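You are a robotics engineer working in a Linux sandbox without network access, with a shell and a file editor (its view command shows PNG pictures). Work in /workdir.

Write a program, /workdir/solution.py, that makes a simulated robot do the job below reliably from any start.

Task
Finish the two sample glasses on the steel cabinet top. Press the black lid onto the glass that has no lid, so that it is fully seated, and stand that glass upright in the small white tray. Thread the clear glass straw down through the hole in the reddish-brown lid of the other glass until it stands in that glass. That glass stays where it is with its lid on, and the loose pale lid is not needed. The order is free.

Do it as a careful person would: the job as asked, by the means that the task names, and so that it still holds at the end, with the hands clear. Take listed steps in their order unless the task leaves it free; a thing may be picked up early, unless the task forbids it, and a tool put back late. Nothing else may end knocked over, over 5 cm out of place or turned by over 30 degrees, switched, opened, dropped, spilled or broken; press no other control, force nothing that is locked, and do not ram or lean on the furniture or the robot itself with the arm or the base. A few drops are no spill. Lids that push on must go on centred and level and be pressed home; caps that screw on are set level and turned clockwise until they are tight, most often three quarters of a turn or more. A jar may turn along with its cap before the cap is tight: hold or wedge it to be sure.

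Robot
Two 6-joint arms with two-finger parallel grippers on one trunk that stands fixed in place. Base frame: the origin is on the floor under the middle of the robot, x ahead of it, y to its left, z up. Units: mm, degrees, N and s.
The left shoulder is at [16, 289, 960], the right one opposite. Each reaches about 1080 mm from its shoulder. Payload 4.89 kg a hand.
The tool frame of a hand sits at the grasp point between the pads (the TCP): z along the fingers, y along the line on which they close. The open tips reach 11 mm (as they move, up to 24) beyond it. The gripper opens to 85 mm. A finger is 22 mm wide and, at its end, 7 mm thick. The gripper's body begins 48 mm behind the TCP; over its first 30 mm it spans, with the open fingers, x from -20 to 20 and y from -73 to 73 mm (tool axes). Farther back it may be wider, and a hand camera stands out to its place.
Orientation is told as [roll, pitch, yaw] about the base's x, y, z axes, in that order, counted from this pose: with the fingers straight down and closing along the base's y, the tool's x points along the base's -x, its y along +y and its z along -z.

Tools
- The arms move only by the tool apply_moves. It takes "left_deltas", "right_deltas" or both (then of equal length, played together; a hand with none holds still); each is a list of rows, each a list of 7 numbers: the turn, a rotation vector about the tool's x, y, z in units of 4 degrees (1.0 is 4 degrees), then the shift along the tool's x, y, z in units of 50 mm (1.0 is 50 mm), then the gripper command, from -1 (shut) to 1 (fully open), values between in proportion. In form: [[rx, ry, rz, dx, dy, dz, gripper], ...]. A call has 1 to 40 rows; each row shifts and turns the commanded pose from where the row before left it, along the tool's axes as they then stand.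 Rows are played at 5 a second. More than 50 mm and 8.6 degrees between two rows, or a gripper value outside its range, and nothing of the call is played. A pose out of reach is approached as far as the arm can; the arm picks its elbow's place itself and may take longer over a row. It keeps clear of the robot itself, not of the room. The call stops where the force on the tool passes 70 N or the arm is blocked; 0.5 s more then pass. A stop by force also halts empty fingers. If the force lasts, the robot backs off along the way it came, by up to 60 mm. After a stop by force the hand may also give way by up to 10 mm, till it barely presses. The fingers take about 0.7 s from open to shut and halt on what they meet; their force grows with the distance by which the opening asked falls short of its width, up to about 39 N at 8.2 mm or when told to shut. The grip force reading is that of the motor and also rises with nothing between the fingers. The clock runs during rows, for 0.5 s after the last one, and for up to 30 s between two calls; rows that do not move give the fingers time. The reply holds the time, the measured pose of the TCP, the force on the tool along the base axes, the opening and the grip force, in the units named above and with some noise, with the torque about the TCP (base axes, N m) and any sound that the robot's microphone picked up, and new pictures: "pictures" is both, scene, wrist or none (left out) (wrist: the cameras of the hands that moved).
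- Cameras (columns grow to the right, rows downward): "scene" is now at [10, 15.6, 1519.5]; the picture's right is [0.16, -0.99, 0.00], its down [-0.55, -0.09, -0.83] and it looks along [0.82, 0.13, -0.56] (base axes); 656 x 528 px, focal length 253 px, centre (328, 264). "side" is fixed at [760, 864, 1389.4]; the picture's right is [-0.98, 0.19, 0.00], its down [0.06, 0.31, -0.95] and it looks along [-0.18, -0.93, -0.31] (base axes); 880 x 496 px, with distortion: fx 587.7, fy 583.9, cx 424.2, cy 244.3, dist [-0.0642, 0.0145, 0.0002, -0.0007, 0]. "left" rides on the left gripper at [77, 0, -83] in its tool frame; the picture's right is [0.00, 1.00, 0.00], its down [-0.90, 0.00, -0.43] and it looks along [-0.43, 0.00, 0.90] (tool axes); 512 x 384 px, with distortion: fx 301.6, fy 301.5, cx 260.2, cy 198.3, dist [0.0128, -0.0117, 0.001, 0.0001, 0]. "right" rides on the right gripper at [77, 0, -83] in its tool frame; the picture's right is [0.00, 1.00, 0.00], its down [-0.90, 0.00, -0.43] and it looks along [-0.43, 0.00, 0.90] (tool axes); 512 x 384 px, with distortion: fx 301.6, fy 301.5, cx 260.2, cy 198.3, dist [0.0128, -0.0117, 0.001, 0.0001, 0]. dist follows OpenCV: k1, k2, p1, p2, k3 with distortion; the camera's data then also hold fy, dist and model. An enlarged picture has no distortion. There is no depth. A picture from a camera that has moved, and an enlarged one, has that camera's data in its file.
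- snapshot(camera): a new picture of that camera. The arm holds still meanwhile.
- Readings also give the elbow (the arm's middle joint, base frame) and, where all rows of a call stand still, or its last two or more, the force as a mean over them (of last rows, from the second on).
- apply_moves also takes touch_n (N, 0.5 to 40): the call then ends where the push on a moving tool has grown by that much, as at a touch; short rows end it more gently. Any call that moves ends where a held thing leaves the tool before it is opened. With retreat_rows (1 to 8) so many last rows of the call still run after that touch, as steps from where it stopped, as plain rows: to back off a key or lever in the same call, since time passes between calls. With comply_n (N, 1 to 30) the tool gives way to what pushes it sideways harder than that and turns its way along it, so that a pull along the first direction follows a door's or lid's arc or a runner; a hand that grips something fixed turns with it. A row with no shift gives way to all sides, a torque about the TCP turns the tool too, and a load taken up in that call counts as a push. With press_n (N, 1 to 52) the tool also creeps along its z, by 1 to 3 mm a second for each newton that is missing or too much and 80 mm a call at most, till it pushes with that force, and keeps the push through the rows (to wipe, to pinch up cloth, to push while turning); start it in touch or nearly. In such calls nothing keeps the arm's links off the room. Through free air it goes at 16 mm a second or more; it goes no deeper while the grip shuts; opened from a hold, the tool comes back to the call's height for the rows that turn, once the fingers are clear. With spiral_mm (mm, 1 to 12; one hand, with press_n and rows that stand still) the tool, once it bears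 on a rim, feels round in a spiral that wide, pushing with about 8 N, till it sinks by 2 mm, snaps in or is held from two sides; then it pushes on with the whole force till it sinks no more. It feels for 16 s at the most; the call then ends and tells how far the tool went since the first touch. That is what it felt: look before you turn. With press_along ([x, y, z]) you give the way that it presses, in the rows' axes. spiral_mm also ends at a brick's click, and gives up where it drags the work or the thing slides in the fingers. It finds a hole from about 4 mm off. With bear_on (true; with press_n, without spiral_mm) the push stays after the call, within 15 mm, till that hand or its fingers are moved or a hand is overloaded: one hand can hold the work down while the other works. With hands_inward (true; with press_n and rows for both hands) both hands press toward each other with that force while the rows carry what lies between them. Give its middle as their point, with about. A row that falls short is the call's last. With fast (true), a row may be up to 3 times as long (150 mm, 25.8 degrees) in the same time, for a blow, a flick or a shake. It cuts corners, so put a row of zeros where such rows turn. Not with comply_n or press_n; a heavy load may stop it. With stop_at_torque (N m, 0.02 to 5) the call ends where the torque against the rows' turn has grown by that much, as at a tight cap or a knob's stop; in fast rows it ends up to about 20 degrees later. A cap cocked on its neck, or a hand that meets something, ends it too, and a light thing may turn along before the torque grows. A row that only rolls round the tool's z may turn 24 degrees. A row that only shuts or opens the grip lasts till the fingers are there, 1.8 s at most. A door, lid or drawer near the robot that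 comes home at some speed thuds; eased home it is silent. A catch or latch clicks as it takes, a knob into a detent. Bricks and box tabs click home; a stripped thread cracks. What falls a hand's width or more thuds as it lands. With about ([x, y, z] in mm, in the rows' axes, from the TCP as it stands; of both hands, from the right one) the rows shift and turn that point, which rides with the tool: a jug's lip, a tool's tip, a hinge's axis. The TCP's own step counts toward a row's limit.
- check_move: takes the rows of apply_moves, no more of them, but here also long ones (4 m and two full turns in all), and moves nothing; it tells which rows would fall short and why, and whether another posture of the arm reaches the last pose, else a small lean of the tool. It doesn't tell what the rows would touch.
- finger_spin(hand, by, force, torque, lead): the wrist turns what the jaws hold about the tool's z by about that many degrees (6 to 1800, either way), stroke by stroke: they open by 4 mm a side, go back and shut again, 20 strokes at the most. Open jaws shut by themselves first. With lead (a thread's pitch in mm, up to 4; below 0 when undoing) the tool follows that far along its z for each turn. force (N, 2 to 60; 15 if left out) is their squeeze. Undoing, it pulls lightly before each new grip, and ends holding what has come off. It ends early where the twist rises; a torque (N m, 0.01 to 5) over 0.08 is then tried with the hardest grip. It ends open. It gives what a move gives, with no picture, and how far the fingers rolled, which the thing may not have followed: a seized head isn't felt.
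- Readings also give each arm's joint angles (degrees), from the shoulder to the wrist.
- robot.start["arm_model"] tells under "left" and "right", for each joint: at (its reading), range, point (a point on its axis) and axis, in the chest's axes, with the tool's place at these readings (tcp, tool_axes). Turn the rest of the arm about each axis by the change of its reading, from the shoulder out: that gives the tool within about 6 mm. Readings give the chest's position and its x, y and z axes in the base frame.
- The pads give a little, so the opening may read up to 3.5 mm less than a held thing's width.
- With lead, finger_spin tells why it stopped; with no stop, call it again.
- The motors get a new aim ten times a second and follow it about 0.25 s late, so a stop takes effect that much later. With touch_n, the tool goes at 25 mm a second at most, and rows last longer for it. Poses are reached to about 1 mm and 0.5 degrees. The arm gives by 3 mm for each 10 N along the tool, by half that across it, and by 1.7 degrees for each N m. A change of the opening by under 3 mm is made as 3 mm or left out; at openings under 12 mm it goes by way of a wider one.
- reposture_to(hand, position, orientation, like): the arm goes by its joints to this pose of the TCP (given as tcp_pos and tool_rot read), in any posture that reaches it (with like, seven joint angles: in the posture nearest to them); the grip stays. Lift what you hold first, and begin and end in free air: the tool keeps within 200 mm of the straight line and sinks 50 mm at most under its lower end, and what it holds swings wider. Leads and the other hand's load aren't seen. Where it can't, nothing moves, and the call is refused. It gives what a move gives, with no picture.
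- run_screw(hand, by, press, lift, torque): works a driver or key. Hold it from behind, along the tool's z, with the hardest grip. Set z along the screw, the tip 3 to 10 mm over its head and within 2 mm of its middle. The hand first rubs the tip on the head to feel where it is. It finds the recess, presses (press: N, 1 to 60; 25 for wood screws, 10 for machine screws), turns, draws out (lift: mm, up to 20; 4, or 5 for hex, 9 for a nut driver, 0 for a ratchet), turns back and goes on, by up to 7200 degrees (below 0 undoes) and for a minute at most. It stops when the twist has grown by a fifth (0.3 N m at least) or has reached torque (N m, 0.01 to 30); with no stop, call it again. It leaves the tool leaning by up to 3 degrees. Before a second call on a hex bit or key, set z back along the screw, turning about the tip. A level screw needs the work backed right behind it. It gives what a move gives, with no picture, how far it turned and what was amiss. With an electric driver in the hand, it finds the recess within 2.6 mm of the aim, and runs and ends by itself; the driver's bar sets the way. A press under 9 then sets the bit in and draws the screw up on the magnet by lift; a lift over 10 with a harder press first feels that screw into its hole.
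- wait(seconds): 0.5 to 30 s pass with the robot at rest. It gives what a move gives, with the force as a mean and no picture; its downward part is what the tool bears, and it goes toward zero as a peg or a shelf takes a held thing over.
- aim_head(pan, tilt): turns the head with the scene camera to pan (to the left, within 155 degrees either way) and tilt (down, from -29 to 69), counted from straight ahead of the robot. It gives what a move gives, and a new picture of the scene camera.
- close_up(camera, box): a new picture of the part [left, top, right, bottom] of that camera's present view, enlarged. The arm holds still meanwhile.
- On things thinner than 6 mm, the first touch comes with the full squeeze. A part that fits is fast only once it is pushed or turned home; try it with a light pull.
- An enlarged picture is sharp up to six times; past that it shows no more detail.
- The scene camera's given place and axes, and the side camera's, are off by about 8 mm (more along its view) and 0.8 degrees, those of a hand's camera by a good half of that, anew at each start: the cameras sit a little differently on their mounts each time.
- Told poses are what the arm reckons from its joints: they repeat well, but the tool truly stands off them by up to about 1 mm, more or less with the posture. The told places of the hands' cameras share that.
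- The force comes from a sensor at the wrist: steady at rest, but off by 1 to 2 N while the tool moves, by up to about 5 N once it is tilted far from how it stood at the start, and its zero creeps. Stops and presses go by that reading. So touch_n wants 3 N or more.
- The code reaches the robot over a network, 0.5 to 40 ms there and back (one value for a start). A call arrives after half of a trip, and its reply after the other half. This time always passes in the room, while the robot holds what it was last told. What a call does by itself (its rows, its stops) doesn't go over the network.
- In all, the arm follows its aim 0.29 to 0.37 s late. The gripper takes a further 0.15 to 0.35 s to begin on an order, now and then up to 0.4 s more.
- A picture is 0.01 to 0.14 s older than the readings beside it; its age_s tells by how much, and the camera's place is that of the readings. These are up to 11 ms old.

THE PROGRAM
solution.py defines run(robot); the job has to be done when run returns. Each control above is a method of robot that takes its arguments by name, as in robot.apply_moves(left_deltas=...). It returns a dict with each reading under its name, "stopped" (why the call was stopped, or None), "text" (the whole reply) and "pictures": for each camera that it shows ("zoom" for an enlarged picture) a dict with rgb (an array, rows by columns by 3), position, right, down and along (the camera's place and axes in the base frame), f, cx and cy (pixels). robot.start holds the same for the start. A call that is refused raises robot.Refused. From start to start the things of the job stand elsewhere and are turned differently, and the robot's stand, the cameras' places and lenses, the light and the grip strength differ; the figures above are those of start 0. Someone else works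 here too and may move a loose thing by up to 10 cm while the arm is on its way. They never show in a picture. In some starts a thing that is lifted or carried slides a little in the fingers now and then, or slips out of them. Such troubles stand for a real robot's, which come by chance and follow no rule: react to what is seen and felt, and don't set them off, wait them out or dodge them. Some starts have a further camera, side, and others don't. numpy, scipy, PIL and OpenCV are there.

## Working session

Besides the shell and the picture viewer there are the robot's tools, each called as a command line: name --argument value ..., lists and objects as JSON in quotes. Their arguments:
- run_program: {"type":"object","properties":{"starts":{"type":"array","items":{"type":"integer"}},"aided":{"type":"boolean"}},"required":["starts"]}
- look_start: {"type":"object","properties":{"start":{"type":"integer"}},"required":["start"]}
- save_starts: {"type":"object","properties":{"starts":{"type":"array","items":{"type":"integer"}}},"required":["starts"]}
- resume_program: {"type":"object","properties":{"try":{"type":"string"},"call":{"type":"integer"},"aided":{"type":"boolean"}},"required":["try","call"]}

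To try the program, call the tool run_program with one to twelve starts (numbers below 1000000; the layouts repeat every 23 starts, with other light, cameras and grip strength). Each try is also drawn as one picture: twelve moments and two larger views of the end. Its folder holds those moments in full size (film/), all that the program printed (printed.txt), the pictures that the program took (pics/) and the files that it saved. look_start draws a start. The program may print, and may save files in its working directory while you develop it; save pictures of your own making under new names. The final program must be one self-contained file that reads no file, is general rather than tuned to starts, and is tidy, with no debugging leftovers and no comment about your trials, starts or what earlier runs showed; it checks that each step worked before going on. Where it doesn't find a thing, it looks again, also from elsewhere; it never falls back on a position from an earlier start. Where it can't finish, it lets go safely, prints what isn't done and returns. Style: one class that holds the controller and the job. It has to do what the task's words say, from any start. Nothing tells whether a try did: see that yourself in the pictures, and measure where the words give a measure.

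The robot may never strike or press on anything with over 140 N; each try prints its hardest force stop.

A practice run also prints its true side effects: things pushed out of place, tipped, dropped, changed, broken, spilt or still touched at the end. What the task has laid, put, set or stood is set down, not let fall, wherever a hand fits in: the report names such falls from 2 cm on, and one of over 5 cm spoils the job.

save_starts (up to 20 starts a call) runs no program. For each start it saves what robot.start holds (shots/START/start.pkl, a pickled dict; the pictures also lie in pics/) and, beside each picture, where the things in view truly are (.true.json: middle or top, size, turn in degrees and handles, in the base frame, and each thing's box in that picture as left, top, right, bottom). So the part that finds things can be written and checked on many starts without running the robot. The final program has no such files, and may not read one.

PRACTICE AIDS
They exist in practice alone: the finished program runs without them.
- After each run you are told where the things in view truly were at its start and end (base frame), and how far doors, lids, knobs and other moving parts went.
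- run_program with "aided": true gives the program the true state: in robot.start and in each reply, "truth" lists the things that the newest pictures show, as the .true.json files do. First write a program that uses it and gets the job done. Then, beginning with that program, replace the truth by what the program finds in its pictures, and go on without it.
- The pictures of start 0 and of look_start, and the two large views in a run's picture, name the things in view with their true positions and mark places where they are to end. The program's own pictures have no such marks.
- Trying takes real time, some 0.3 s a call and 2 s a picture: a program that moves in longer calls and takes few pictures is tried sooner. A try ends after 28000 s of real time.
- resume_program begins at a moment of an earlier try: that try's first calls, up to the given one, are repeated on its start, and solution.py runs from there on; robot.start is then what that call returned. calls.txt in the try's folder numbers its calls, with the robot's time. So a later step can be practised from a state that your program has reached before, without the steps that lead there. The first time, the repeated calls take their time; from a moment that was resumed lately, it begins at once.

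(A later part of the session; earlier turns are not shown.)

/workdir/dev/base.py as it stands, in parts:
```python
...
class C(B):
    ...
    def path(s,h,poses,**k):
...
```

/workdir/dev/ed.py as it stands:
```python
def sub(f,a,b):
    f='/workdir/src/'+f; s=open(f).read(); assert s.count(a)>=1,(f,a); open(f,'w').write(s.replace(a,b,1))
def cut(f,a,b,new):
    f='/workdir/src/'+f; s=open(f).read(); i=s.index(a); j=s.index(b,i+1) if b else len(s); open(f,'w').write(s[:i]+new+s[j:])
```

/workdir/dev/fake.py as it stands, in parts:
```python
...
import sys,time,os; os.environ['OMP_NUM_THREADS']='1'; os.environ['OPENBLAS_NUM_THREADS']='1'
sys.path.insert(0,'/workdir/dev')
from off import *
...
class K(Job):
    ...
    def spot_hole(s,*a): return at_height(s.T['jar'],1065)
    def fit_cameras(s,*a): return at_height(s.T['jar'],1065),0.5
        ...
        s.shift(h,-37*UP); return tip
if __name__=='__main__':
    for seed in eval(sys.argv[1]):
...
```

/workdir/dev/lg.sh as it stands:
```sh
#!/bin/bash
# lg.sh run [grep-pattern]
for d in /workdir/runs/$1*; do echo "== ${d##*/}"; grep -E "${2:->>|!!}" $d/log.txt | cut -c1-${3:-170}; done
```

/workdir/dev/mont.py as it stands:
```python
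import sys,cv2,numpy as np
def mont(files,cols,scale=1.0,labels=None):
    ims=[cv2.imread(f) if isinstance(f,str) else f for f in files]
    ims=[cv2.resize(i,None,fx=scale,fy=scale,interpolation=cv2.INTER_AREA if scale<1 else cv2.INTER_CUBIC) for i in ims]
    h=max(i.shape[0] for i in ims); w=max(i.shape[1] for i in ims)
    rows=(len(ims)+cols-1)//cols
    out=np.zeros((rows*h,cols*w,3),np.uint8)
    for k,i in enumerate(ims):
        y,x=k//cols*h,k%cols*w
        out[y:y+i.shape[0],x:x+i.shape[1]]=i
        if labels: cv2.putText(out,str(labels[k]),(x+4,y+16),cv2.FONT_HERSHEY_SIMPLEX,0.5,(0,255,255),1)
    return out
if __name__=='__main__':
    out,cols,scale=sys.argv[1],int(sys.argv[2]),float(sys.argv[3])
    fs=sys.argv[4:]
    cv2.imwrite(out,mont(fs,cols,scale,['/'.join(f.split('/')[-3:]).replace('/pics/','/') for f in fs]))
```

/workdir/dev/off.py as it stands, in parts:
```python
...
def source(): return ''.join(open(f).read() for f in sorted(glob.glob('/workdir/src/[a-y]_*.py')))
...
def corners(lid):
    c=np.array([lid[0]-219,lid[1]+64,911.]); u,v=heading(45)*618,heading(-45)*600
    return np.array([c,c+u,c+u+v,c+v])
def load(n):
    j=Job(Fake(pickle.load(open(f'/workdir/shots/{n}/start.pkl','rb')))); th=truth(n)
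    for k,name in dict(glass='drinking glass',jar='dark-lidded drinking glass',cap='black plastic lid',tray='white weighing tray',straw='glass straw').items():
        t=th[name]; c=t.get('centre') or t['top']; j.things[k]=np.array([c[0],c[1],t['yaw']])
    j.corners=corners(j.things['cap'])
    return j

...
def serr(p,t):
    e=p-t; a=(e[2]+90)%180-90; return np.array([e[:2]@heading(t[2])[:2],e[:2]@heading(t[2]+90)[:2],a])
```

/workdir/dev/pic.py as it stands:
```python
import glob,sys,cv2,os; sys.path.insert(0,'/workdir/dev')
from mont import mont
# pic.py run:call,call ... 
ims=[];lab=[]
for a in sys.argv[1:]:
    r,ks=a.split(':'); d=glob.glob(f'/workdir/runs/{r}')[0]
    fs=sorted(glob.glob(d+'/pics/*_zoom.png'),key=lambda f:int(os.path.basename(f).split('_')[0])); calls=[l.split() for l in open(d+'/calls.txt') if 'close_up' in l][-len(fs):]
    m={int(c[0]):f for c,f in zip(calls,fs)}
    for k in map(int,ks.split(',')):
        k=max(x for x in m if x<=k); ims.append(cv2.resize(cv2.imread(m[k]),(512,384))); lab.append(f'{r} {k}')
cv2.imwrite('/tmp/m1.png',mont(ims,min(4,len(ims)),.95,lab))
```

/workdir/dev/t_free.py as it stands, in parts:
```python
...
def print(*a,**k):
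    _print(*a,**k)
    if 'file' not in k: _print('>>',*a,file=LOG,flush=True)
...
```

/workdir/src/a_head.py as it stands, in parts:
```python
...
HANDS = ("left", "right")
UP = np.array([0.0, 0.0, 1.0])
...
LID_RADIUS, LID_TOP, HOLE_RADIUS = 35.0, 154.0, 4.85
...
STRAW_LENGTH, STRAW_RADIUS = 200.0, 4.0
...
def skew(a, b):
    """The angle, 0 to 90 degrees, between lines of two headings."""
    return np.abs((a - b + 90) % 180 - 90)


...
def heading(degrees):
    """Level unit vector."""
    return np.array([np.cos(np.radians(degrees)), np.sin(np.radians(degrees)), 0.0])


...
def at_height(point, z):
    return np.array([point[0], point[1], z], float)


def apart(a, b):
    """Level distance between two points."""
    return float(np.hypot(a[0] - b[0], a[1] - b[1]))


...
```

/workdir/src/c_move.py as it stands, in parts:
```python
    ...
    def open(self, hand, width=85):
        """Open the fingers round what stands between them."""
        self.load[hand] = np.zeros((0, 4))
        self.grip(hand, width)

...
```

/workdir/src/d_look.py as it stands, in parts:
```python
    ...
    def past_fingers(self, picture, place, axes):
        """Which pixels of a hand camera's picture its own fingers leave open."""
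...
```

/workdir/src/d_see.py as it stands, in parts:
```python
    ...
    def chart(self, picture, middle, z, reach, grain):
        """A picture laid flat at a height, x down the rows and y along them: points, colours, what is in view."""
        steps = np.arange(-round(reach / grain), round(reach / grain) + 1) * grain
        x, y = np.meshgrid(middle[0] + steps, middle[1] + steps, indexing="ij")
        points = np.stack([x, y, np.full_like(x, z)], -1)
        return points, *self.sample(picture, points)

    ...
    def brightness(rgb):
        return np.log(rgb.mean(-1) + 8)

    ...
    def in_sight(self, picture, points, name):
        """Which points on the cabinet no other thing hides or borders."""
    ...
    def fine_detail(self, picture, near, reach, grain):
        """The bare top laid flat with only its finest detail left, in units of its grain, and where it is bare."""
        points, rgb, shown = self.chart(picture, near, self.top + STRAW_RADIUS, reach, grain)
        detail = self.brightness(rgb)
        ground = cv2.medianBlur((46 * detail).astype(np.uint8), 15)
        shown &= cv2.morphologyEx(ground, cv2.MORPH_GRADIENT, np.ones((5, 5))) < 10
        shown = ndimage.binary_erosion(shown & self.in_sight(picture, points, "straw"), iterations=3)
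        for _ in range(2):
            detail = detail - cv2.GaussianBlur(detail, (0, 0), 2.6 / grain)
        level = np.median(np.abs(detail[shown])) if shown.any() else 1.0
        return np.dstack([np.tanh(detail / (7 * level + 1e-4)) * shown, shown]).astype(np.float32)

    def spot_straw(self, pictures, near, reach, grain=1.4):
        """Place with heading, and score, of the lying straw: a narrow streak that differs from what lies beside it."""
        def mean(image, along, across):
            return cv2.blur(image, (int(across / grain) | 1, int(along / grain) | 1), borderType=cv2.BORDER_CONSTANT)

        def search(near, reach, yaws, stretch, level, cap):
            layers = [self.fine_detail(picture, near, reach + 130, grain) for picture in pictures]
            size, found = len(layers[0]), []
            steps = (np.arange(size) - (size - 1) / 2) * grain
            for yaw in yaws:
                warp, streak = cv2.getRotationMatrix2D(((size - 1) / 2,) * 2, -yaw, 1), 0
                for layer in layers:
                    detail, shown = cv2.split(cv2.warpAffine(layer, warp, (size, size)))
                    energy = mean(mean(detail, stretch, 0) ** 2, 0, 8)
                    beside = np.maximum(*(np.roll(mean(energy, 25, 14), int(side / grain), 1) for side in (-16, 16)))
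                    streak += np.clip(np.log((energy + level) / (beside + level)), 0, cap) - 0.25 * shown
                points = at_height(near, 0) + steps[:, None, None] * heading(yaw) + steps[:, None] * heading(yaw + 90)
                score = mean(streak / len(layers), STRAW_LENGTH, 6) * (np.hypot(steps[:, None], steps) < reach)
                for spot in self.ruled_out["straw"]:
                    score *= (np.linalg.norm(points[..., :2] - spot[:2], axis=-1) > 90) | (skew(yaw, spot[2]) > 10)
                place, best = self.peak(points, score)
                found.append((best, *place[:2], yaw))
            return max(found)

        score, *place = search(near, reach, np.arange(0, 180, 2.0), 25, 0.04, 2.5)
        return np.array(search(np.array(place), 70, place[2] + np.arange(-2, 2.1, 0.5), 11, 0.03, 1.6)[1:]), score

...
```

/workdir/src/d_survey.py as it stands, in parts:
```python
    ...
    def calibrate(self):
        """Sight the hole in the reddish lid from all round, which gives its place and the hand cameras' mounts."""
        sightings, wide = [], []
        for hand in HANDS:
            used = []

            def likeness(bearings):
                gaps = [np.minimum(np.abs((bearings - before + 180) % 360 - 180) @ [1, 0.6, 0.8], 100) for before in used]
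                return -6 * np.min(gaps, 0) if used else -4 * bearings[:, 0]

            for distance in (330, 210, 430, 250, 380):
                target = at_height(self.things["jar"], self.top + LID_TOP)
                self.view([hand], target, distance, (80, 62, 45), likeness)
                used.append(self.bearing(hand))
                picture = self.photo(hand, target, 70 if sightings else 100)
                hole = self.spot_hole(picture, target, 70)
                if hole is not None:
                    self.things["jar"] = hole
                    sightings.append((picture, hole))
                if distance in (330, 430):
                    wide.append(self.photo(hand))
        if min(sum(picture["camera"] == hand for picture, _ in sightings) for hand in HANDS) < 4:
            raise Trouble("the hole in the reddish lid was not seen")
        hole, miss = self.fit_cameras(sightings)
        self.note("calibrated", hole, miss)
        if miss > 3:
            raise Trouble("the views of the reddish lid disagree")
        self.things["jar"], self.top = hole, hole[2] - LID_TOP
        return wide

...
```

```bash
cd /workdir; grep -E 'straw|>>' runs/121_start78/log.txt | cut -c1-110 | head -70; dev/lg.sh 121 '>>|!! [^h]|sunk|pressed|in tray|short|bump' 130 | grep -v 'not found'
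```

```text
 47 64s spot straw scene [ 646.78 -244.63  141.5 ] 0.16
 55 82s spot straw scene [ 337.22 -101.96   45.  ] 0.05
 58 86s spot straw left [569.02 128.8   45.5 ] 0.31
 66 99s spot straw right [859.83 119.08 137.5 ] 0.0
 69 104s spot straw scene [629.06 188.11  45.  ] 0.06
 72 109s spot straw left [579.35 139.23  44.5 ] 0.32
 80 122s spot straw right [628.93 308.04  23.  ] 0.0
 83 126s spot straw scene [340.65 -99.42  47.  ] 0.05
 86 133s spot straw left [357.82 133.77  45.5 ] 0.19
 89 137s spot straw left [728.69  52.26  45.5 ] 0.1
 92 142s spot straw left [931.43 194.32 135.5 ] 0.26
 97 152s spot straw right [ 644.82 -244.79  138.  ] 0.54
103 158s spot straw right [ 644.69 -243.09  140.5 ] 0.11
108 166s spot straw left [ 575.02 -185.37  139.5 ] 0.2
111 170s spot straw left [943.84 187.71 134.  ] 0.08
114 176s spot straw left [931.87 193.91 135.  ] 0.27
119 186s spot straw right [ 576.58 -183.37  138.5 ] 0.3
125 200s spot straw right [ 575.66 -184.54  140.  ] 0.35
305 527s spot straw right [ 683.9  -282.27  140.5 ] 0.06
308 532s spot straw scene [558.58 119.21  46.  ] 0.11
311 537s spot straw left [580.36 139.62  44.5 ] 0.42
320 550s spot straw right [869.66 139.62 137.  ] 0.0
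323 555s spot straw scene [ 645.06 -243.02  141.5 ] 0.14
326 561s spot straw left [387.73 -51.19  44.  ] 0.25
329 565s spot straw left [654.07 213.86  46.  ] 0.21
332 570s spot straw left [930.09 195.82 135.  ] 0.26
337 579s spot straw right [ 644.43 -243.64  138.5 ] 0.46
343 586s spot straw right [ 610.04 -215.21  140.5 ] 0.11
348 592s spot straw left [387.43 -51.63  44.  ] 0.25
351 597s spot straw left [645.45 203.54  44.5 ] 0.19
354 602s spot straw left [930.68 194.15 135.  ] 0.19
359 612s spot straw right [ 576.75 -183.18  138.  ] 0.27
>> thread_straw: the straw was not found
362 618s spot straw scene [555.93 115.05  45.  ] 0.08
368 629s spot straw scene [ 652.44 -248.83  141.5 ] 0.08
371 634s spot straw left [571.92 131.24  45.  ] 0.37
379 647s spot straw right [861.09 140.48 136.  ] 0.0
382 651s spot straw scene [ 650.78 -248.05  141.5 ] 0.07
385 656s spot straw left [569.96 130.03  44.  ] 0.4
393 669s spot straw right [859.61 145.56 138.  ] 0.0
396 673s spot straw scene [635.4 194.1  44.5] 0.03
399 680s spot straw left [367.32 143.46  45.5 ] 0.21
402 684s spot straw left [635.1  193.34  44.5 ] 0.22
409 692s spot straw left [930.47 195.05 135.  ] 0.25
414 702s spot straw right [ 643.09 -243.49  138.  ] 0.46
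420 708s spot straw right [ 644.52 -243.43  141.  ] 0.1
425 715s spot straw left [389.22 -49.92  44.  ] 0.23
428 720s spot straw left [635.07 193.37  44.5 ] 0.21
431 725s spot straw left [930.18 195.34 135.  ] 0.3
441 748s spot straw right [826.59 305.76 135.5 ] 0.02
>> thread_straw: the straw was not found
446 757s spot straw scene [ 757.32 -333.68  141.  ] 0.08
452 769s spot straw scene [555.92 116.57  45.5 ] 0.07
455 774s spot straw left [578.55 138.14  44.  ] 0.43
466 789s spot straw right [869.05 132.39 138.  ] 0.0
469 794s spot straw scene [ 642.67 -240.5   141.5 ] 0.08
472 798s spot straw left [577.37 137.17  46.  ] 0.38
480 811s spot straw right [868.06 143.39 137.5 ] 0.0
483 816s spot straw scene [ 646.13 -244.7   140.5 ] 0.11
486 822s spot straw left [386.25 -52.17  44.  ] 0.28
489 826s spot straw left [641.77 201.28  45.5 ] 0.23
492 831s spot straw left [925.45 200.47 135.5 ] 0.22
497 840s spot straw right [ 644.35 -243.98  138.5 ] 0.42
503 847s spot straw right [ 644.06 -242.35  141.  ] 0.15
508 854s spot straw left [383.82 -55.45  44.  ] 0.27
511 859s spot straw left [642.57 200.45  44.5 ] 0.19
514 864s spot straw left [927.03 198.62 135.5 ] 0.24
519 874s spot straw right [ 576.64 -183.29  138.  ] 0.3
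525 888s spot straw right [ 576.   -184.12  140.  ] 0.35
>> thread_straw: the right hand missed the straw
== 121_start72
152 303s sunk 3.4
196 367s pressed [-0.02  0.08  0.08 -0.02] True
234 434s in tray [0.82 1.78] 3.9
295 512s bump [-0.51  0.51 -0.09]
303 520s bump [ 0.08 -0.53 -0.16]
316 532s bump [-0.08  0.09 -0.22]
319 536s bump [0.61 0.38 0.4 ]
328 544s bump [-1.15 -0.59 -0.18]
331 548s bump [ 0.82 -0.82 -0.1 ]
348 564s bump [ 0.39  1.06 -0.1 ]
364 592s short -0.34
>> Done.
== 121_start73
140 273s sunk 3.6
184 339s pressed [-1.51 -1.61 -1.61 -1.61] True
220 405s in tray [0.56 2.18] 3.7
274 498s short 0.49
>> Done.
== 121_start74
143 283s sunk 3.9
187 348s pressed [-0.78 -0.88 -0.88 -0.98] True
223 407s in tray [1.97 0.9 ] 4.0
246 453s !! stopped in row 5 (right hand): the held thing left the tool; the commanded pose is now the measured one
>> thread_straw: the straw slipped out of the right hand
267 498s !! stopped in row 5 (right hand): the held thing left the tool; the commanded pose is now the measured one
>> thread_straw: the straw slipped out of the right hand
290 545s !! stopped in row 1 (right hand): the held thing left the tool; the commanded pose is now the measured one
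>> thread_straw: the straw slipped out of the right hand
341 639s short -0.61
>> Done.
== 121_start75
154 286s sunk 3.5
200 351s pressed [-0.3 -0.3 -0.2 -0.4] True
237 415s in tray [0.51 0.73] 3.8
307 535s short -0.23
>> Done.
== 121_start76
161 310s sunk 2.21
205 375s pressed [0.72 0.62 0.52 0.42] True
241 440s in tray [0.84 0.57] 3.8
290 521s short -0.19
>> Done.
== 121_start77
152 288s sunk 2.3
196 351s pressed [-0.26  0.34 -0.06 -0.16] True
233 410s in tray [0.2  0.57] 3.7
281 485s short -0.46
>> Done.
== 121_start78
214 388s sunk 2.91
258 450s pressed [0.39 0.29 0.39 0.19] True
294 512s in tray [1.02 0.44] 4.1
>> thread_straw: the right hand missed the straw
>> Not done: the straw is not threaded.
== 121_start79
150 288s sunk 3.9
193 353s pressed [-0.82 -0.72 -0.92 -0.82] True
233 422s in tray [1.04 0.28] 3.8
282 492s bump [-0.    0.45  0.6 ]
289 514s short -0.44
>> Done.
== 121_start80
145 274s sunk 3.7
190 342s pressed [-2.03 -2.03 -2.23 -2.13] True
226 404s in tray [0.81 1.47] 3.9
277 496s short -0.26
>> Done.
== 121_start81
163 299s sunk 2.9
207 363s pressed [-0.64 -0.44 -0.34 -0.54] True
243 422s in tray [1.22 1.73] 3.7
302 520s short -0.56
>> Done.
== 121_start82
170 309s sunk 2.9
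214 371s pressed [1.13 1.23 1.33 1.33] True
252 430s in tray [1.74 0.  ] 3.6
303 510s short -0.83
>> Done.
== 121_start83
144 268s sunk 3.61
189 332s pressed [-0.45 -0.25 -0.35 -0.35] True
225 391s in tray [0.9  2.24] 3.5
289 482s short -0.78
>> Done.
```

```bash
cd /workdir; python - <<'EOF'
import glob,os,cv2,sys
sys.path.insert(0,'dev')
from mont import mont
d='runs/121_start78'
fs=sorted(glob.glob(d+'/pics/*_zoom.png'),key=lambda f:int(os.path.basename(f).split('_')[0])); calls=[l.split() for l in open(d+'/calls.txt') if 'close_up' in l]
print(len(fs),len(calls)); calls=calls[-len(fs):] if len(fs)<=len(calls) else calls
print([c[0] for c in calls][:80])
EOF
ls runs/121_start78/pics | head -5; ls runs/121_start78/pics | tail -3; grep -n close_up runs/121_start78/calls.txt | sed -n 20,45p | cut -c1-60 | tr '\n' ';'
```

```text
217 217
['6', '9', '14', '15', '18', '21', '22', '25', '28', '33', '34', '37', '40', '41', '44', '47', '52', '55', '58', '63', '66', '69', '72', '77', '80', '83', '86', '89', '92', '97', '100', '103', '108', '111', '114', '119', '122', '125', '128', '131', '136', '140', '154', '159', '162', '166', '263', '267', '284', '294', '299', '302', '305', '308', '311', '317', '320', '323', '326', '329', '332', '337', '340', '343', '348', '351', '354', '359', '362', '365', '368', '371', '376', '379', '382', '385', '390', '393', '396', '399']
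000_left.json
000_left.png
000_right.json
000_right.png
000_scene.json
969_zoom.png
972_zoom.json
972_zoom.png
63:63 94.9 s close_up;66:66 99.4 s close_up;69:69 103.9 s close_up;72:72 109.1 s close_up;77:77 117.5 s close_up;80:80 122.0 s close_up;83:83 126.5 s close_up;86:86 133.1 s close_up;89:89 137.4 s close_up;92:92 142.1 s close_up;97:97 151.8 s close_up;100:100 156.2 s close_up;103:103 158.3 s close_up;108:108 165.6 s close_up;111:111 170.4 s close_up;114:114 175.5 s close_up;119:119 185.7 s close_up;122:122 194.3 s close_up;125:125 199.8 s close_up;128:128 205.8 s close_up;131:131 211.9 s close_up;136:136 220.3 s close_up;140:140 227.0 s close_up;154:154 252.1 s close_up;159:159 257.0 s close_up;162:162 263.2 s close_up;
```

```bash
cd /workdir; python dev/pic.py '121_start78:47,97,100,103,119,122,125,58' ; python - <<'EOF'
import cv2; im=cv2.imread('/tmp/m1.png'); print(im.shape)
EOF
```

```text
(730, 1944, 3)
```

View /tmp/m1.png

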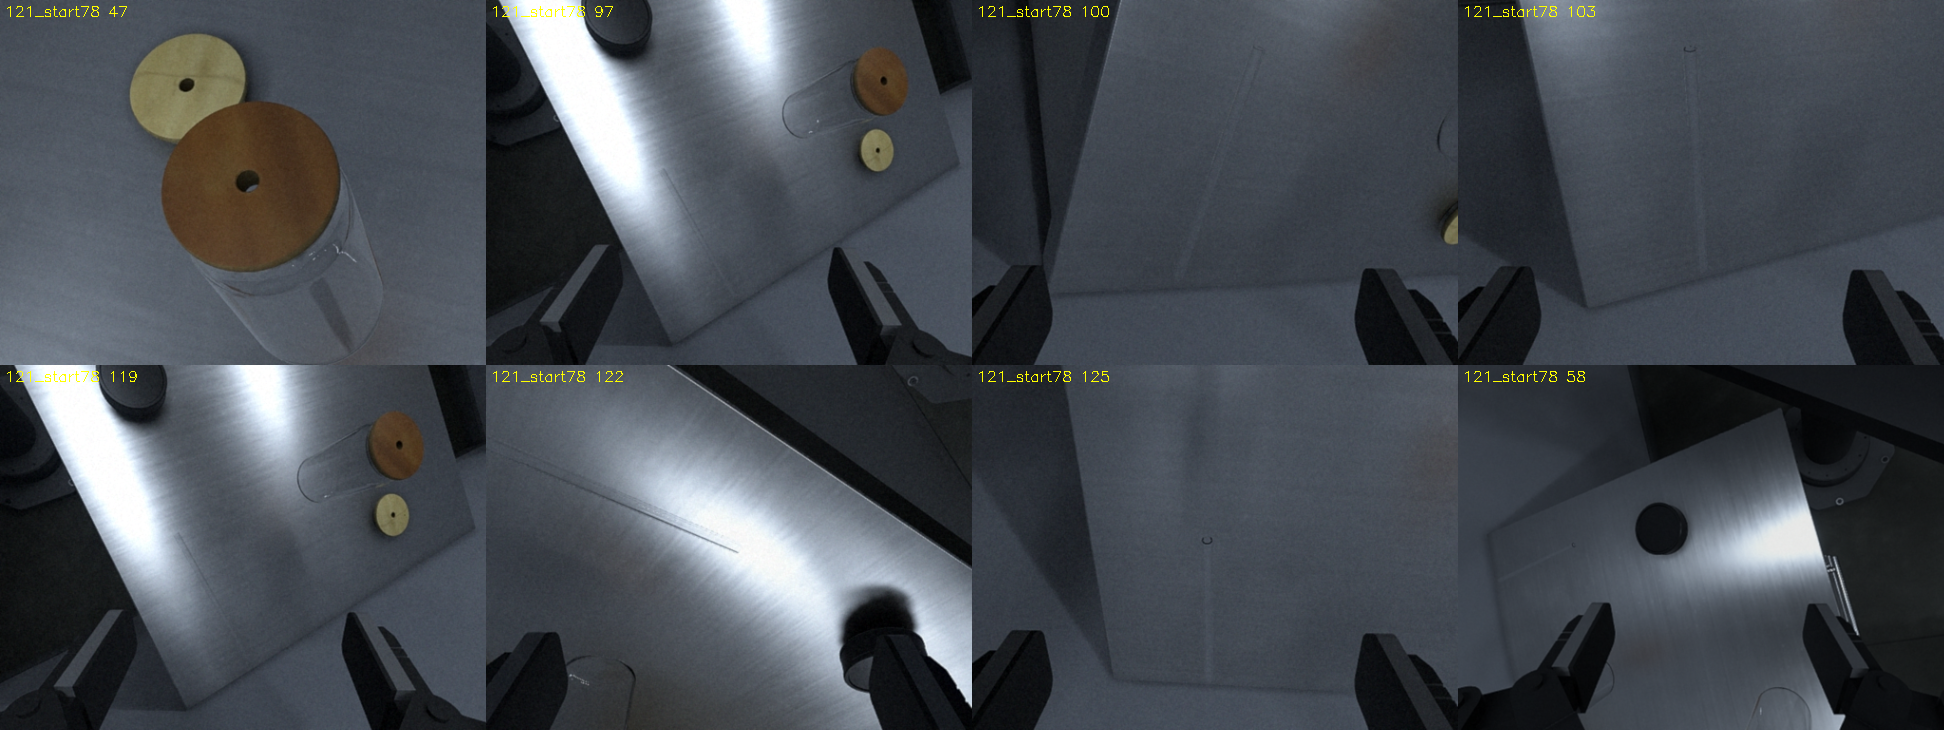

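```bash
cd /workdir; cat runs/121_start78/pics/$(ls runs/121_start78/pics | grep zoom.json | sed -n 20p); echo; ls runs/121_start78; ls runs/121_start78/pics | grep -v zoom; du -sh runs; df -h /workdir | tail -1; head -c 600 runs/121_start78/printed.txt
```

```text
{"position": [606.6, -79.1, 1129.0], "right": [-0.7911, -0.4993, -0.3534], "down": [-0.5991, 0.5155, 0.6126], "along": [-0.1237, 0.6963, -0.7069], "f": 444.4, "cx": 254.8, "cy": 193.3, "age_s": 0.103}
calls.txt
film
film.png
log.txt
pics
printed.txt
solution.py
000_left.json
000_left.png
000_right.json
000_right.png
000_scene.json
000_scene.png
000_side.json
000_side.png
001_scene.json
001_scene.png
2.6G	runs
/dev/vda        252G  4.2G   77G   6% /
thread_straw: the straw was not found
thread_straw: the straw was not found
thread_straw: the right hand missed the straw
thread_straw: the straw was not found
thread_straw: the straw was not found
thread_straw: the straw was not found
thread_straw: the straw was not found
thread_straw: the straw was not found
Not done: the straw is not threaded.
```

```bash
cd /workdir; cat > dev/sd.py <<'EOF'
"""straw samples from the runs' pictures"""
import sys,os,re; sys.path.insert(0,'/workdir/dev')
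from off import *
def build(d):
    n=int(d.split('start')[1]); j=load(n%23); T=dict(j.things); C=j.corners
    fs=sorted(glob.glob(d+'/pics/*_zoom.png'),key=lambda f:int(os.path.basename(f).split('_')[0])); calls=[int(l.split()[0]) for l in open(d+'/calls.txt') if 'close_up' in l]
    F=dict(zip(calls,fs)); j.state=dict(j.state)
    def pic(k,cam):
        m=json.load(open(F[k][:-3]+'json'))
        p=dict(camera=cam,rgb=cv2.imread(F[k])[...,::-1].copy(),f=m['f'],centre=np.array([m['cx'],m['cy']]),place=np.array(m['position']),frame=np.column_stack([m[x] for x in('right','down','along')]))
        if cam=='scene': p['open']=np.ones(p['rgb'].shape[:2],np.uint8)
        else:
            R=p['frame']@j.mount[cam][1].T; p['open']=j.past_fingers(p,p['place']-R@j.mount[cam][0],R)
        return p
    L=[l.split() for l in open(d+'/log.txt').read().replace('[',' ').replace(']',' ').split('\n') if l and l[0]!='>']
    kc=[int(l[0]) for l in L if l[2]=='calibrated'][0]; ks=[k for k in calls if k<=kc][-14:]; S=[]
    for i,k in enumerate(ks):
        if i%7 in (1,4): continue
        p=pic(k,HANDS[i//7]); h=j.spot_hole(p,at_height(T['jar'],1065),70)
        if h is not None: S.append((p,h))
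    hole,miss=j.fit_cameras(S); j.top=hole[2]-LID_TOP; j.corners=C+(j.top-911)*UP
    things={k:T[k] for k in('jar','cap','glass','tray')}; out=[]
    for l in L:
        k=int(l[0])
        if l[2]=='pinch': break
        if l[2]=='sunk': things={'jar':T['jar'],'tray':T['tray'],'glass':T['tray']}|{k:v for k,v in things.items() if k=='spare'}
        if l[2:4]==['spot','spare']: things['spare']=np.array(l[5:8],float)
        if l[2:4]==['spot','straw']:
            cam=l[4]; res=np.array(l[5:9],float); i=calls.index(k)
            if cam=='scene': P=[pic(calls[0] if k==kc else k,cam)]; kind='head'
            else:
                P=[pic(k,cam)]; kind='sweep'
                if P[0]['f']>330: P=[pic(calls[i-1],cam)]+P; kind='close'
            out.append(dict(kind=kind,pics=P,res=res,things=dict(things),call=k))
    for i in (1,4,8,11): out.append(dict(kind='wide',pics=[pic(ks[i],HANDS[i//7])],res=np.zeros(4),things={k:T[k] for k in('jar','cap','glass','tray')},call=ks[i]))
    return dict(n=n,trim=j.trim,top=j.top,corners=j.corners,straw=T['straw'],samples=out,miss=miss)
def job(D,s):
    j=JOB; j.trim=D['trim']; j.top=D['top']; j.corners=D['corners']; j.things=dict(s['things']); return j
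JOB=load(0)
if __name__=='__main__':
    os.makedirs('/tmp/sd',exist_ok=True)
    for d in sorted(sum([glob.glob(f'/workdir/runs/{r}_*') for r in sys.argv[1:]],[])):
        try: D=build(d)
        except Exception as e: print(d,repr(e)); continue
        pickle.dump(D,open('/tmp/sd/'+d.split('/')[-1]+'.pkl','wb'))
        print(d.split('/')[-1],'%.1f'%D['miss'],*['%s%s%.2f'%(s['kind'][0],'+' if abs(serr(s['res'][:3],D['straw'])[1])<20 and apart(s['res'],D['straw'])<120 else '-',s['res'][3]) for s in D['samples'][:-4][:14]])
EOF
python dev/sd.py 111 115 118 > /tmp/f1.txt & python dev/sd.py 119 121; wait; cat /tmp/f1.txt
```

```text
119_start60 1.9 h+0.77 c+1.17 c+1.24
119_start61 0.5 h+0.34 c+1.30 c+1.34
119_start62 0.8 h+0.77 c+1.21 c+0.98
119_start63 0.3 h+1.31 c+0.86 c+0.58
119_start64 0.4 h+0.71 c+0.61 c+0.48
119_start65 1.7 h+0.95 c+0.73 c+0.44
119_start66 0.6 h-1.11 c-0.14 h+0.68 c+0.84 c+1.01
119_start67 0.8 h-0.82 c-0.01 h+0.42 c+0.63 c+1.23
119_start68 0.6 h-0.68 c-0.03 h-0.68 c-0.05 h+0.61 c+1.19 c+1.28
119_start69 0.8 h+0.35 c+1.35 c+1.33
119_start70 1.0 h+0.67 c+0.91 c+0.68
119_start71 0.5 h-0.49 c-0.05 h+0.38 c+1.10 c+1.16 c+0.59
121_start72 0.9 h+0.46 c+1.26 c+1.27
121_start73 1.3 h+1.26 c+1.25 c+0.93
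121_start74 0.6 h+1.12 c+1.36 c+1.18
121_start75 0.2 h+0.63 c+0.93 c+0.91 c+0.44
121_start76 0.4 h+1.21 c+1.14 c+0.84
121_start77 0.4 h+0.78 c+0.63 c+0.38
121_start78 0.4 h+0.16 h-0.05 s-0.31 c-0.00 h-0.06 s-0.32 c-0.00 h-0.05 s-0.19 s-0.10 s-0.26 s+0.54 c+0.11 s+0.20
121_start79 0.5 h+1.14 c+1.25 c+0.66
121_start80 0.8 h+0.53 c+0.82 c+0.85
121_start81 0.7 h+0.16 h-0.08 s+0.26 s-0.10 s-0.06 s+0.94 c+1.05 c+0.95
121_start82 0.7 h-0.71 c-0.10 h-0.63 c-0.12 h+0.48 c+1.38 c+1.24
121_start83 1.7 h+0.98 c+1.27 c+1.11
111_start13 0.4 h-0.68 c-0.00 h-0.62 c-0.01 h+0.48 c+1.06 c+0.47
111_start2 0.5 h-0.56 c-0.07 h+0.61 c+1.14 c+1.08 c+0.65
111_start23 0.6 h-0.55 c-0.02 h-0.62 c-0.01 h-0.42 c-0.01 s+1.21 c+1.25 c+1.32
111_start42 1.0 h+1.24 c+0.68 c+0.30
111_start47 0.7 h+0.83 c+0.71 c+1.19
111_start6 0.7 h+0.69 c+0.80 c+0.78 c+0.30
115_start0 0.8 h-0.21 h-0.15 s+0.90 c+1.30
115_start47 0.8 h+0.83 c+0.69 c+1.20
115_start53 0.7 h+1.15 c+1.07 c+0.35
115_start56 0.4 h+1.17 c+1.02 c+0.95
115_start57 0.4 h+0.76 c+0.98 c+0.98
115_start6 0.5 h+0.72 c+0.80 c+0.79 c+0.25 h+1.00 c+0.83
118_start0 1.0 h+0.22 h-0.20 s+0.97 c+1.29 c+1.34
118_start47 0.6 h+0.89 c+0.71 c+0.47
118_start53 0.7 h+1.16 c+1.09 c+0.38
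118_start56 0.5 h+1.18 c+1.01 c+0.92
118_start58 1.1 h+0.45 c+0.80 c+0.55
118_start59 0.5 h-0.67 c-0.08 h+0.58 c+1.21 c+1.01
```

```bash
cd /workdir; cat > dev/s1.py <<'EOF'
import os; os.environ['OMP_NUM_THREADS']='1'
import sys; sys.path.insert(0,'/workdir/dev')
from sd import *
cv2.setNumThreads(1)
grain=1.4
def mean(image,along,across): return cv2.blur(image,(int(across/grain)|1,int(along/grain)|1),borderType=cv2.BORDER_CONSTANT)
def fine(j,picture,near,reach,sig):
    points,rgb,shown=j.chart(picture,near,j.top+STRAW_RADIUS,reach,grain); detail=j.brightness(rgb)
    ground=cv2.medianBlur((46*detail).astype(np.uint8),15)
    shown&=cv2.morphologyEx(ground,cv2.MORPH_GRADIENT,np.ones((5,5)))<10
    shown=ndimage.binary_erosion(shown&j.in_sight(picture,points,'straw'),iterations=3)
    for _ in range(2): detail=detail-cv2.GaussianBlur(detail,(0,0),sig/grain)
    level=np.median(np.abs(detail[shown])) if shown.any() else 1.
    return np.dstack([np.tanh(detail/(7*level+1e-4))*shown,shown]).astype(np.float32)
def scores(j,pics,near,T,sig,cfgs,reach=125):
    layers=[fine(j,p,near,reach+130,sig) for p in pics]; size=len(layers[0]); steps=(np.arange(size)-(size-1)/2)*grain
    R=np.zeros((len(cfgs),2))-9
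    for yaw in np.arange(0,180,2.):
        W=[cv2.split(cv2.warpAffine(l,cv2.getRotationMatrix2D(((size-1)/2,)*2,-yaw,1),(size,size))) for l in layers]
        pts=near[:2]+steps[:,None,None]*heading(yaw)[:2]+steps[:,None]*heading(yaw+90)[:2]-T[:2]
        al,ac=np.abs(pts@heading(T[2])[:2]),np.abs(pts@heading(T[2]+90)[:2]); ok=np.hypot(steps[:,None],steps)<reach
        tr=ok&(al<25)&(ac<8)&(skew(yaw,T[2])<4); fa=ok&((ac>35)|(skew(yaw,T[2])>20))
        for i,(stretch,level,cap,off) in enumerate(cfgs):
            st=0
            for d,s in W:
                e=mean(mean(d,stretch,0)**2,0,8); b=mean(e,25,14); b=np.maximum(np.roll(b,11,1),np.roll(b,-11,1))
                st=st+np.clip(np.log((e+level)/(b+level)),0,cap)-off*s
            sc=mean(st/len(W),200,6)
            if tr.any(): R[i,0]=max(R[i,0],sc[tr].max())
            R[i,1]=max(R[i,1],sc[fa].max())
    return R
if __name__=='__main__':
    sig=float(sys.argv[1]); cfgs=eval(sys.argv[2]); out=[]; names=[]
    for f in sorted(glob.glob('/tmp/sd/*.pkl')):
        D=pickle.load(open(f,'rb')); seen=0
        for s in D['samples']:
            if s['kind']!='close' or s['res'][3]>0.62: continue
            seen+=1
            if seen>7: break
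            j=job(D,s); p=s['pics'][-1]; near=p['place']+p['frame'][:,2]*(j.top-p['place'][2])/p['frame'][2,2]
            R=scores(j,s['pics'],near,D['straw'],sig,cfgs)
            if apart(near,D['straw'])>50: R[:,0]=np.nan
            out.append(R); names.append(f[8:-4]+':%d'%s['call'])
    A=np.array(out); np.set_printoptions(precision=2)
    for i,c in enumerate(cfgs): print(sig,c,'true',np.sort(A[:,i,0])[:7],'false',np.sort(A[:,i,1])[::-1][:5],len(A))
EOF
C='[(25,.04,2.5,.25),(45,.015,2.5,.25),(45,.007,2.5,.25),(70,.007,2.5,.25),(70,.004,2,.25),(45,.007,1.5,.25)]'; python dev/s1.py 2.6 "$C" > /tmp/f1.txt & python dev/s1.py 4.5 "$C"; wait; cat /tmp/f1.txt
```

```text
4.5 (25, 0.04, 2.5, 0.25) true [0.4  0.41 0.42 0.42 0.42 0.46 0.52] false [0.32 0.24 0.21 0.2  0.18] 36
4.5 (45, 0.015, 2.5, 0.25) true [0.73 0.79 0.8  0.84 0.85 0.87 0.9 ] false [0.57 0.57 0.43 0.41 0.39] 36
4.5 (45, 0.007, 2.5, 0.25) true [0.96 0.99 1.09 1.19 1.21 1.22 1.23] false [0.89 0.77 0.69 0.64 0.61] 36
4.5 (70, 0.007, 2.5, 0.25) true [0.98 0.99 1.05 1.18 1.21 1.23 1.25] false [0.89 0.8  0.73 0.65 0.62] 36
4.5 (70, 0.004, 2, 0.25) true [1.   1.07 1.18 1.31 1.32 1.32 1.34] false [1.05 1.01 0.94 0.89 0.77] 36
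4.5 (45, 0.007, 1.5, 0.25) true [0.72 0.79 0.94 0.95 0.98 1.   1.03] false [0.74 0.73 0.68 0.63 0.61] 36
2.6 (25, 0.04, 2.5, 0.25) true [0.09 0.1  0.25 0.29 0.29 0.35 0.38] false [0.14 0.12 0.11 0.1  0.08] 36
2.6 (45, 0.015, 2.5, 0.25) true [0.41 0.41 0.58 0.63 0.69 0.72 0.77] false [0.37 0.25 0.21 0.2  0.18] 36
2.6 (45, 0.007, 2.5, 0.25) true [0.73 0.73 0.85 1.01 1.02 1.07 1.1 ] false [0.6  0.34 0.28 0.27 0.27] 36
2.6 (70, 0.007, 2.5, 0.25) true [0.71 0.73 0.84 0.96 1.   1.02 1.04] false [0.61 0.33 0.32 0.3  0.29] 36
2.6 (70, 0.004, 2, 0.25) true [0.97 0.97 0.99 1.02 1.22 1.22 1.24] false [0.79 0.39 0.38 0.37 0.37] 36
2.6 (45, 0.007, 1.5, 0.25) true [0.7  0.7  0.71 0.75 0.92 0.93 0.94] false [0.57 0.33 0.27 0.26 0.26] 36
```

```bash
cd /workdir; echo "    k=np.argsort(-A[:,0,1])[:3]; print([(names[i],A[i,0]) for i in k]); k=np.argsort(A[:,0,0])[:4]; print([(names[i],A[i,0]) for i in k])" >> dev/s1.py; C='[(45,.005,2.5,.25),(45,.003,2.5,.25),(30,.006,2.5,.25),(60,.002,2.5,.25)]'; python dev/s1.py 2.6 "$C" > /tmp/f1.txt & python dev/s1.py 3.2 "$C"; wait; cat /tmp/f1.txt
```

```text
3.2 (45, 0.005, 2.5, 0.25) true [1.03 1.07 1.08 1.09 1.23 1.29 1.29] false [0.68 0.42 0.39 0.34 0.33] 36
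3.2 (45, 0.003, 2.5, 0.25) true [1.16 1.17 1.27 1.3  1.42 1.47 1.48] false [0.81 0.53 0.51 0.49 0.42] 36
3.2 (30, 0.006, 2.5, 0.25) true [0.95 0.95 0.97 1.02 1.12 1.18 1.21] false [0.61 0.39 0.31 0.3  0.3 ] 36
3.2 (60, 0.002, 2.5, 0.25) true [1.24 1.28 1.44 1.48 1.56 1.57 1.58] false [0.94 0.69 0.64 0.57 0.52] 36
[('119_start66:71', array([ nan, 0.68])), ('111_start23:61', array([ nan, 0.42])), ('121_start75:252', array([1.49, 0.39]))]
[('111_start42:233', array([1.03, 0.04])), ('121_start78:103', array([1.07, 0.23])), ('119_start71:263', array([1.08, 0.29])), ('121_start78:343', array([1.09, 0.27]))]
2.6 (45, 0.005, 2.5, 0.25) true [0.87 0.87 0.96 1.09 1.18 1.24 1.25] false [0.7  0.37 0.33 0.32 0.31] 36
2.6 (45, 0.003, 2.5, 0.25) true [1.07 1.08 1.12 1.18 1.42 1.46 1.46] false [0.85 0.43 0.41 0.4  0.38] 36
2.6 (30, 0.006, 2.5, 0.25) true [0.76 0.76 0.88 1.05 1.08 1.13 1.18] false [0.64 0.35 0.29 0.28 0.27] 36
2.6 (60, 0.002, 2.5, 0.25) true [1.24 1.24 1.26 1.27 1.53 1.57 1.58] false [0.98 0.53 0.51 0.49 0.46] 36
[('119_start66:71', array([nan, 0.7])), ('121_start82:69', array([ nan, 0.37])), ('119_start64:60', array([1.54, 0.33]))]
[('121_start78:103', array([0.87, 0.26])), ('121_start78:343', array([0.87, 0.32])), ('111_start42:233', array([0.96, 0.01])), ('119_start71:263', array([1.09, 0.31]))]
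```

```bash
cd /workdir; cat > /tmp/e.py <<'EOF'
import sys; sys.path.insert(0,'/workdir/dev')
from ed import *
sub('d_see.py','2.6 / grain','3.2 / grain')
sub('d_see.py','np.arange(0, 180, 2.0), 25, 0.04, 2.5)','np.arange(0, 180, 2.0), 30, 0.006, 2.5)')
sub('d_see.py','11, 0.03, 1.6)[1:]','*REF)[1:]')
EOF
python /tmp/e.py; cat > dev/s2.py <<'EOF'
import os; os.environ['OMP_NUM_THREADS']='1'
import sys; sys.path.insert(0,'/workdir/dev')
from sd import *
cv2.setNumThreads(1)
src=source(); a="np.arange(0, 180, 2.0), 30, 0.006"; 
if sys.argv[1]=='ref':
    H={}; exec(src.replace(a,"near[2]+np.arange(-4,5,2.), 30, 0.006").replace("search(near, reach, near","search(near, 40, near"),H)
    refs=eval(sys.argv[2]); E=[[] for _ in refs]
    for f in sorted(glob.glob('/tmp/sd/*.pkl')):
        D=pickle.load(open(f,'rb')); T=D['straw']
        for s in [s for s in D['samples'] if s['kind']=='close' and apart(s['res'],T)<50][:4]:
            j=job(D,s)
            for i,r in enumerate(refs):
                H['REF']=r; E[i].append(serr(H['Job'].spot_straw(j,s['pics'],T+[7,-9,0.7],125)[0],T))
    for r,e in zip(refs,E): e=np.abs(e); print(r,len(e),'along rms %.1f'%np.sqrt((e[:,0]**2).mean()),np.sort(e[:,0])[-6:],'across',np.sort(e[:,1])[-3:],'yaw',np.sort(e[:,2])[-3:])
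else:
    G['REF']=(11,.012,1.6)
    for f in sorted(glob.glob('/tmp/sd/*.pkl')):
        D=pickle.load(open(f,'rb')); T=D['straw']; out=[]
        for s in [s for s in D['samples'] if s['kind']=='head'][:2]+[s for s in D['samples'] if s['kind']=='sweep'][:5]:
            j=job(D,s); p=s['pics'][0]; near=p['place']+p['frame'][:,2]*(j.top-p['place'][2])/p['frame'][2,2]
            q,sc=j.spot_straw([p],*((j.corners.mean(0),420) if s['kind']=='head' else (near,230))); e=serr(q,T)
            out.append('%s%s%.2f'%(s['kind'][0],'+' if abs(e[1])<20 and abs(e[0])<110 and abs(e[2])<8 else '-',sc)+('(%.0f,%.0f,%.0f)'%tuple(q) if abs(e[1])>20 else ''))
        print(f[8:-4],*out,flush=True)
EOF
python dev/s2.py head > /tmp/f1.txt & python dev/s2.py ref '[(11,.03,1.6),(11,.012,1.6),(11,.012,1.1),(15,.008,1.3),(8,.02,1.0),(11,.006,1.2)]'; wait; cat /tmp/f1.txt
```

```text
(11, 0.03, 1.6) 91 along rms 3.1 [5.4 5.4 7.1 7.6 8.8 9.4] across [2.6 2.8 2.9] yaw [1.7 1.8 2.2]
(11, 0.012, 1.6) 91 along rms 3.3 [ 6.4  7.9  8.   8.8  9.3 10.8] across [2.7 2.9 3.1] yaw [1.7 2.2 2.3]
(11, 0.012, 1.1) 91 along rms 3.3 [ 6.5  7.9  8.   9.   9.3 10.8] across [2.9 2.9 3.5] yaw [2.2 2.3 2.7]
(15, 0.008, 1.3) 91 along rms 3.5 [ 7.1  7.6  8.6 10.  11.5 12.2] across [2.8 2.9 3.4] yaw [2.2 2.3 2.7]
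(8, 0.02, 1.0) 91 along rms 3.4 [6.5 7.7 8.  8.  9.5 9.9] across [2.9 3.  3.5] yaw [2.2 2.3 2.7]
(11, 0.006, 1.2) 91 along rms 4.0 [ 8.   8.4  9.3  9.7 11.5 20.2] across [2.9 2.9 3.4] yaw [2.2 2.3 2.7]
111_start13 h-2.07(333,-42,135) h-1.92(354,-63,136)
111_start2 h-1.87(404,-41,135) h-1.76(402,-39,134)
111_start23 h-1.99(988,41,46) h-1.99(990,43,46) s+1.90
111_start42 h-1.56(606,-210,42)
111_start47 h-1.88(1039,139,135)
111_start6 h-1.43(334,34,136)
115_start0 h-1.72(739,449,136) h-1.58(743,446,136) s+1.76
115_start47 h-1.86(1038,139,135)
115_start53 h-1.90(612,-183,50)
115_start56 h+1.90
115_start57 h+1.16
115_start6 h-1.38(332,36,136) h+1.85
118_start0 h-1.72(739,449,136) h-1.60(743,445,136) s+1.81
118_start47 h-1.93(1040,138,134)
118_start53 h-1.83(612,-182,50)
118_start56 h+1.91
118_start58 h-1.65(1008,164,134)
118_start59 h-1.98(999,-27,45) h-2.02(1000,-27,45)
119_start60 h+1.93
119_start61 h-1.91(995,-46,44)
119_start62 h-1.90(725,469,136)
119_start63 h+2.01
119_start64 h+1.80
119_start65 h+1.73
119_start66 h-1.88(978,12,46) h-1.74(979,12,46)
119_start67 h-1.46(1041,78,135) h-1.34(1037,81,135)
119_start68 h-1.56(725,400,135) h-1.53(723,402,135)
119_start69 h-2.01(1013,45,46)
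119_start70 h-1.85(1045,143,136)
119_start71 h-0.97(632,124,46) h-0.82(639,131,46)
121_start72 h+1.36
121_start73 h+1.95
121_start74 h-2.04(359,-0,136)
121_start75 h+1.29
121_start76 h+1.87
121_start77 h-1.82(762,353,137)
121_start78 h-1.34(1005,102,136) h-1.17(1007,101,135) s-1.20(330,-41,134) s-1.43(337,-47,134) s-1.44(333,-43,136) s-0.94(750,373,135) s-1.70(930,195,136)
121_start79 h+1.81
121_start80 h-1.75(932,189,135)
121_start81 h-1.36(1030,153,134) h-1.30(1029,154,135) s+1.11 s-0.47(814,373,46) s-0.46(853,166,43) s-1.78(497,-133,134)
121_start82 h-2.09(331,-38,135) h-1.92(354,-61,135)
121_start83 h+1.93
```

```bash
cd /workdir; cat > /tmp/e.py <<'EOF'
import sys; sys.path.insert(0,'/workdir/dev')
from ed import *
sub('d_see.py','*REF)[1:]','11, 0.03, 1.6)[1:]')
sub('d_see.py','''        shown = ndimage.binary_erosion(shown & self.in_sight(picture, points, "straw"), iterations=3)
        for _ in range(2):
            detail = detail - cv2.GaussianBlur(detail, (0, 0), 3.2 / grain)
''','''        shown = ndimage.binary_erosion(shown & self.in_sight(picture, points, "straw"), iterations=3)
        weight = cv2.GaussianBlur(shown.astype(np.float32), (0, 0), 3.2 / grain) + 1e-6
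        for _ in range(2):
            detail = detail - cv2.GaussianBlur(detail * shown, (0, 0), 3.2 / grain) / weight
''')
sub('d_see.py','30, 0.006, 2.5)','*WIDE, 2.5)')
EOF
python /tmp/e.py; sed -i "s/G\['REF'\]=(11,.012,1.6)/G['WIDE']=eval(sys.argv[2])/; s/+('(%.0f,%.0f,%.0f)'%tuple(q) if abs(e\[1\])>20 else '')/+('(%.0f)'%j.inside(at_height(q,0)) if abs(e[1])>20 else '')/" dev/s2.py; python dev/s2.py head '(30,.006)' > /tmp/f1.txt & python dev/s2.py head '(30,.03)' > /tmp/f2.txt; wait; paste <(cut -c1-75 /tmp/f1.txt | awk '{printf "%-76s\n",$0}') <(cut -d' ' -f2- /tmp/f2.txt)
```

```text
111_start13 h-1.25(164) h-1.27(164)                                         	h-0.76(164) h-0.69(164)
111_start2 h-1.22(174) h+1.14                                               	h+0.69 h+0.78
111_start23 h-1.93(31) h-1.94(31) s+1.89                                    	h-1.25(31) h-1.24(31) s+1.26
111_start42 h-1.55(88)                                                      	h-1.14(89)
111_start47 h-1.87(26)                                                      	h-1.11(26)
111_start6 h+1.19                                                           	h+0.82
115_start0 h+0.69 h+0.83 s+1.76                                             	h-0.21(170) h+0.23 s+1.05
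115_start47 h-1.86(26)                                                      	h-1.11(26)
115_start53 h-1.90(112)                                                     	h-1.35(112)
115_start56 h+1.90                                                          	h+1.35
115_start57 h+1.16                                                          	h+0.78
115_start6 h+1.19 h+1.85                                                    	h+0.83 h+1.23
118_start0 h+0.95 h+0.70 s+1.81                                             	h+0.31 h-0.22(170) s+1.11
118_start47 h-1.93(26)                                                      	h-1.15(26)
118_start53 h-1.83(113)                                                     	h-1.29(113)
118_start56 h+1.91                                                          	h+1.36
118_start58 h-1.65(30)                                                      	h-0.74(30)
118_start59 h-1.98(24) h-2.03(24)                                           	h-1.43(24) h-1.43(24)
119_start60 h+1.94                                                          	h+0.97
119_start61 h-1.24(19)                                                      	h-0.69(21)
119_start62 h+1.37                                                          	h+0.94
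119_start63 h+1.91                                                          	h+1.33
119_start64 h+1.80                                                          	h+0.93
119_start65 h+1.73                                                          	h+1.14
119_start66 h+1.86 h-1.79(15)                                               	h-1.10(15) h-0.98(15)
119_start67 h-1.59(16) h-1.47(16)                                           	h+0.65 h-0.53(16)
119_start68 h+1.45 h+1.43                                                   	h-0.74(165) h+0.74
119_start69 h-1.95(15)                                                      	h-1.23(15)
119_start70 h-1.86(18)                                                      	h-0.91(18)
119_start71 h-0.97(160) h-0.82(160)                                         	h-0.54(160) h-0.39(160)
121_start72 h+1.36                                                          	h+0.60
121_start73 h+1.95                                                          	h+1.51
121_start74 h+2.02                                                          	h+1.43
121_start75 h+1.30                                                          	h+0.82
121_start76 h+1.87                                                          	h+1.32
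121_start77 h+1.71                                                          	h+1.02
121_start78 h-1.34(26) h-1.18(25) s-0.88(161) s-0.85(161) s-0.88(162) s-0.7 	h-0.48(26) h-0.38(25) s-0.37(161) s-0.39(162) s-0.39(161) s-0.28(257) s-0.29(97)
121_start79 h+1.81                                                          	h+1.31
121_start80 h-1.92(14)                                                      	h-1.03(14)
121_start81 h-1.29(22) h-1.27(23) s+1.11 s-0.48(18) s-0.46(139) s+1.75      	h-0.48(22) h-0.44(23) s+0.48 s-0.16(18) s-0.14(233) s+1.04
121_start82 h-1.27(168) h-1.22(168)                                         	h-0.79(168) h-0.70(168)
121_start83 h+1.93                                                          	h+1.17
```

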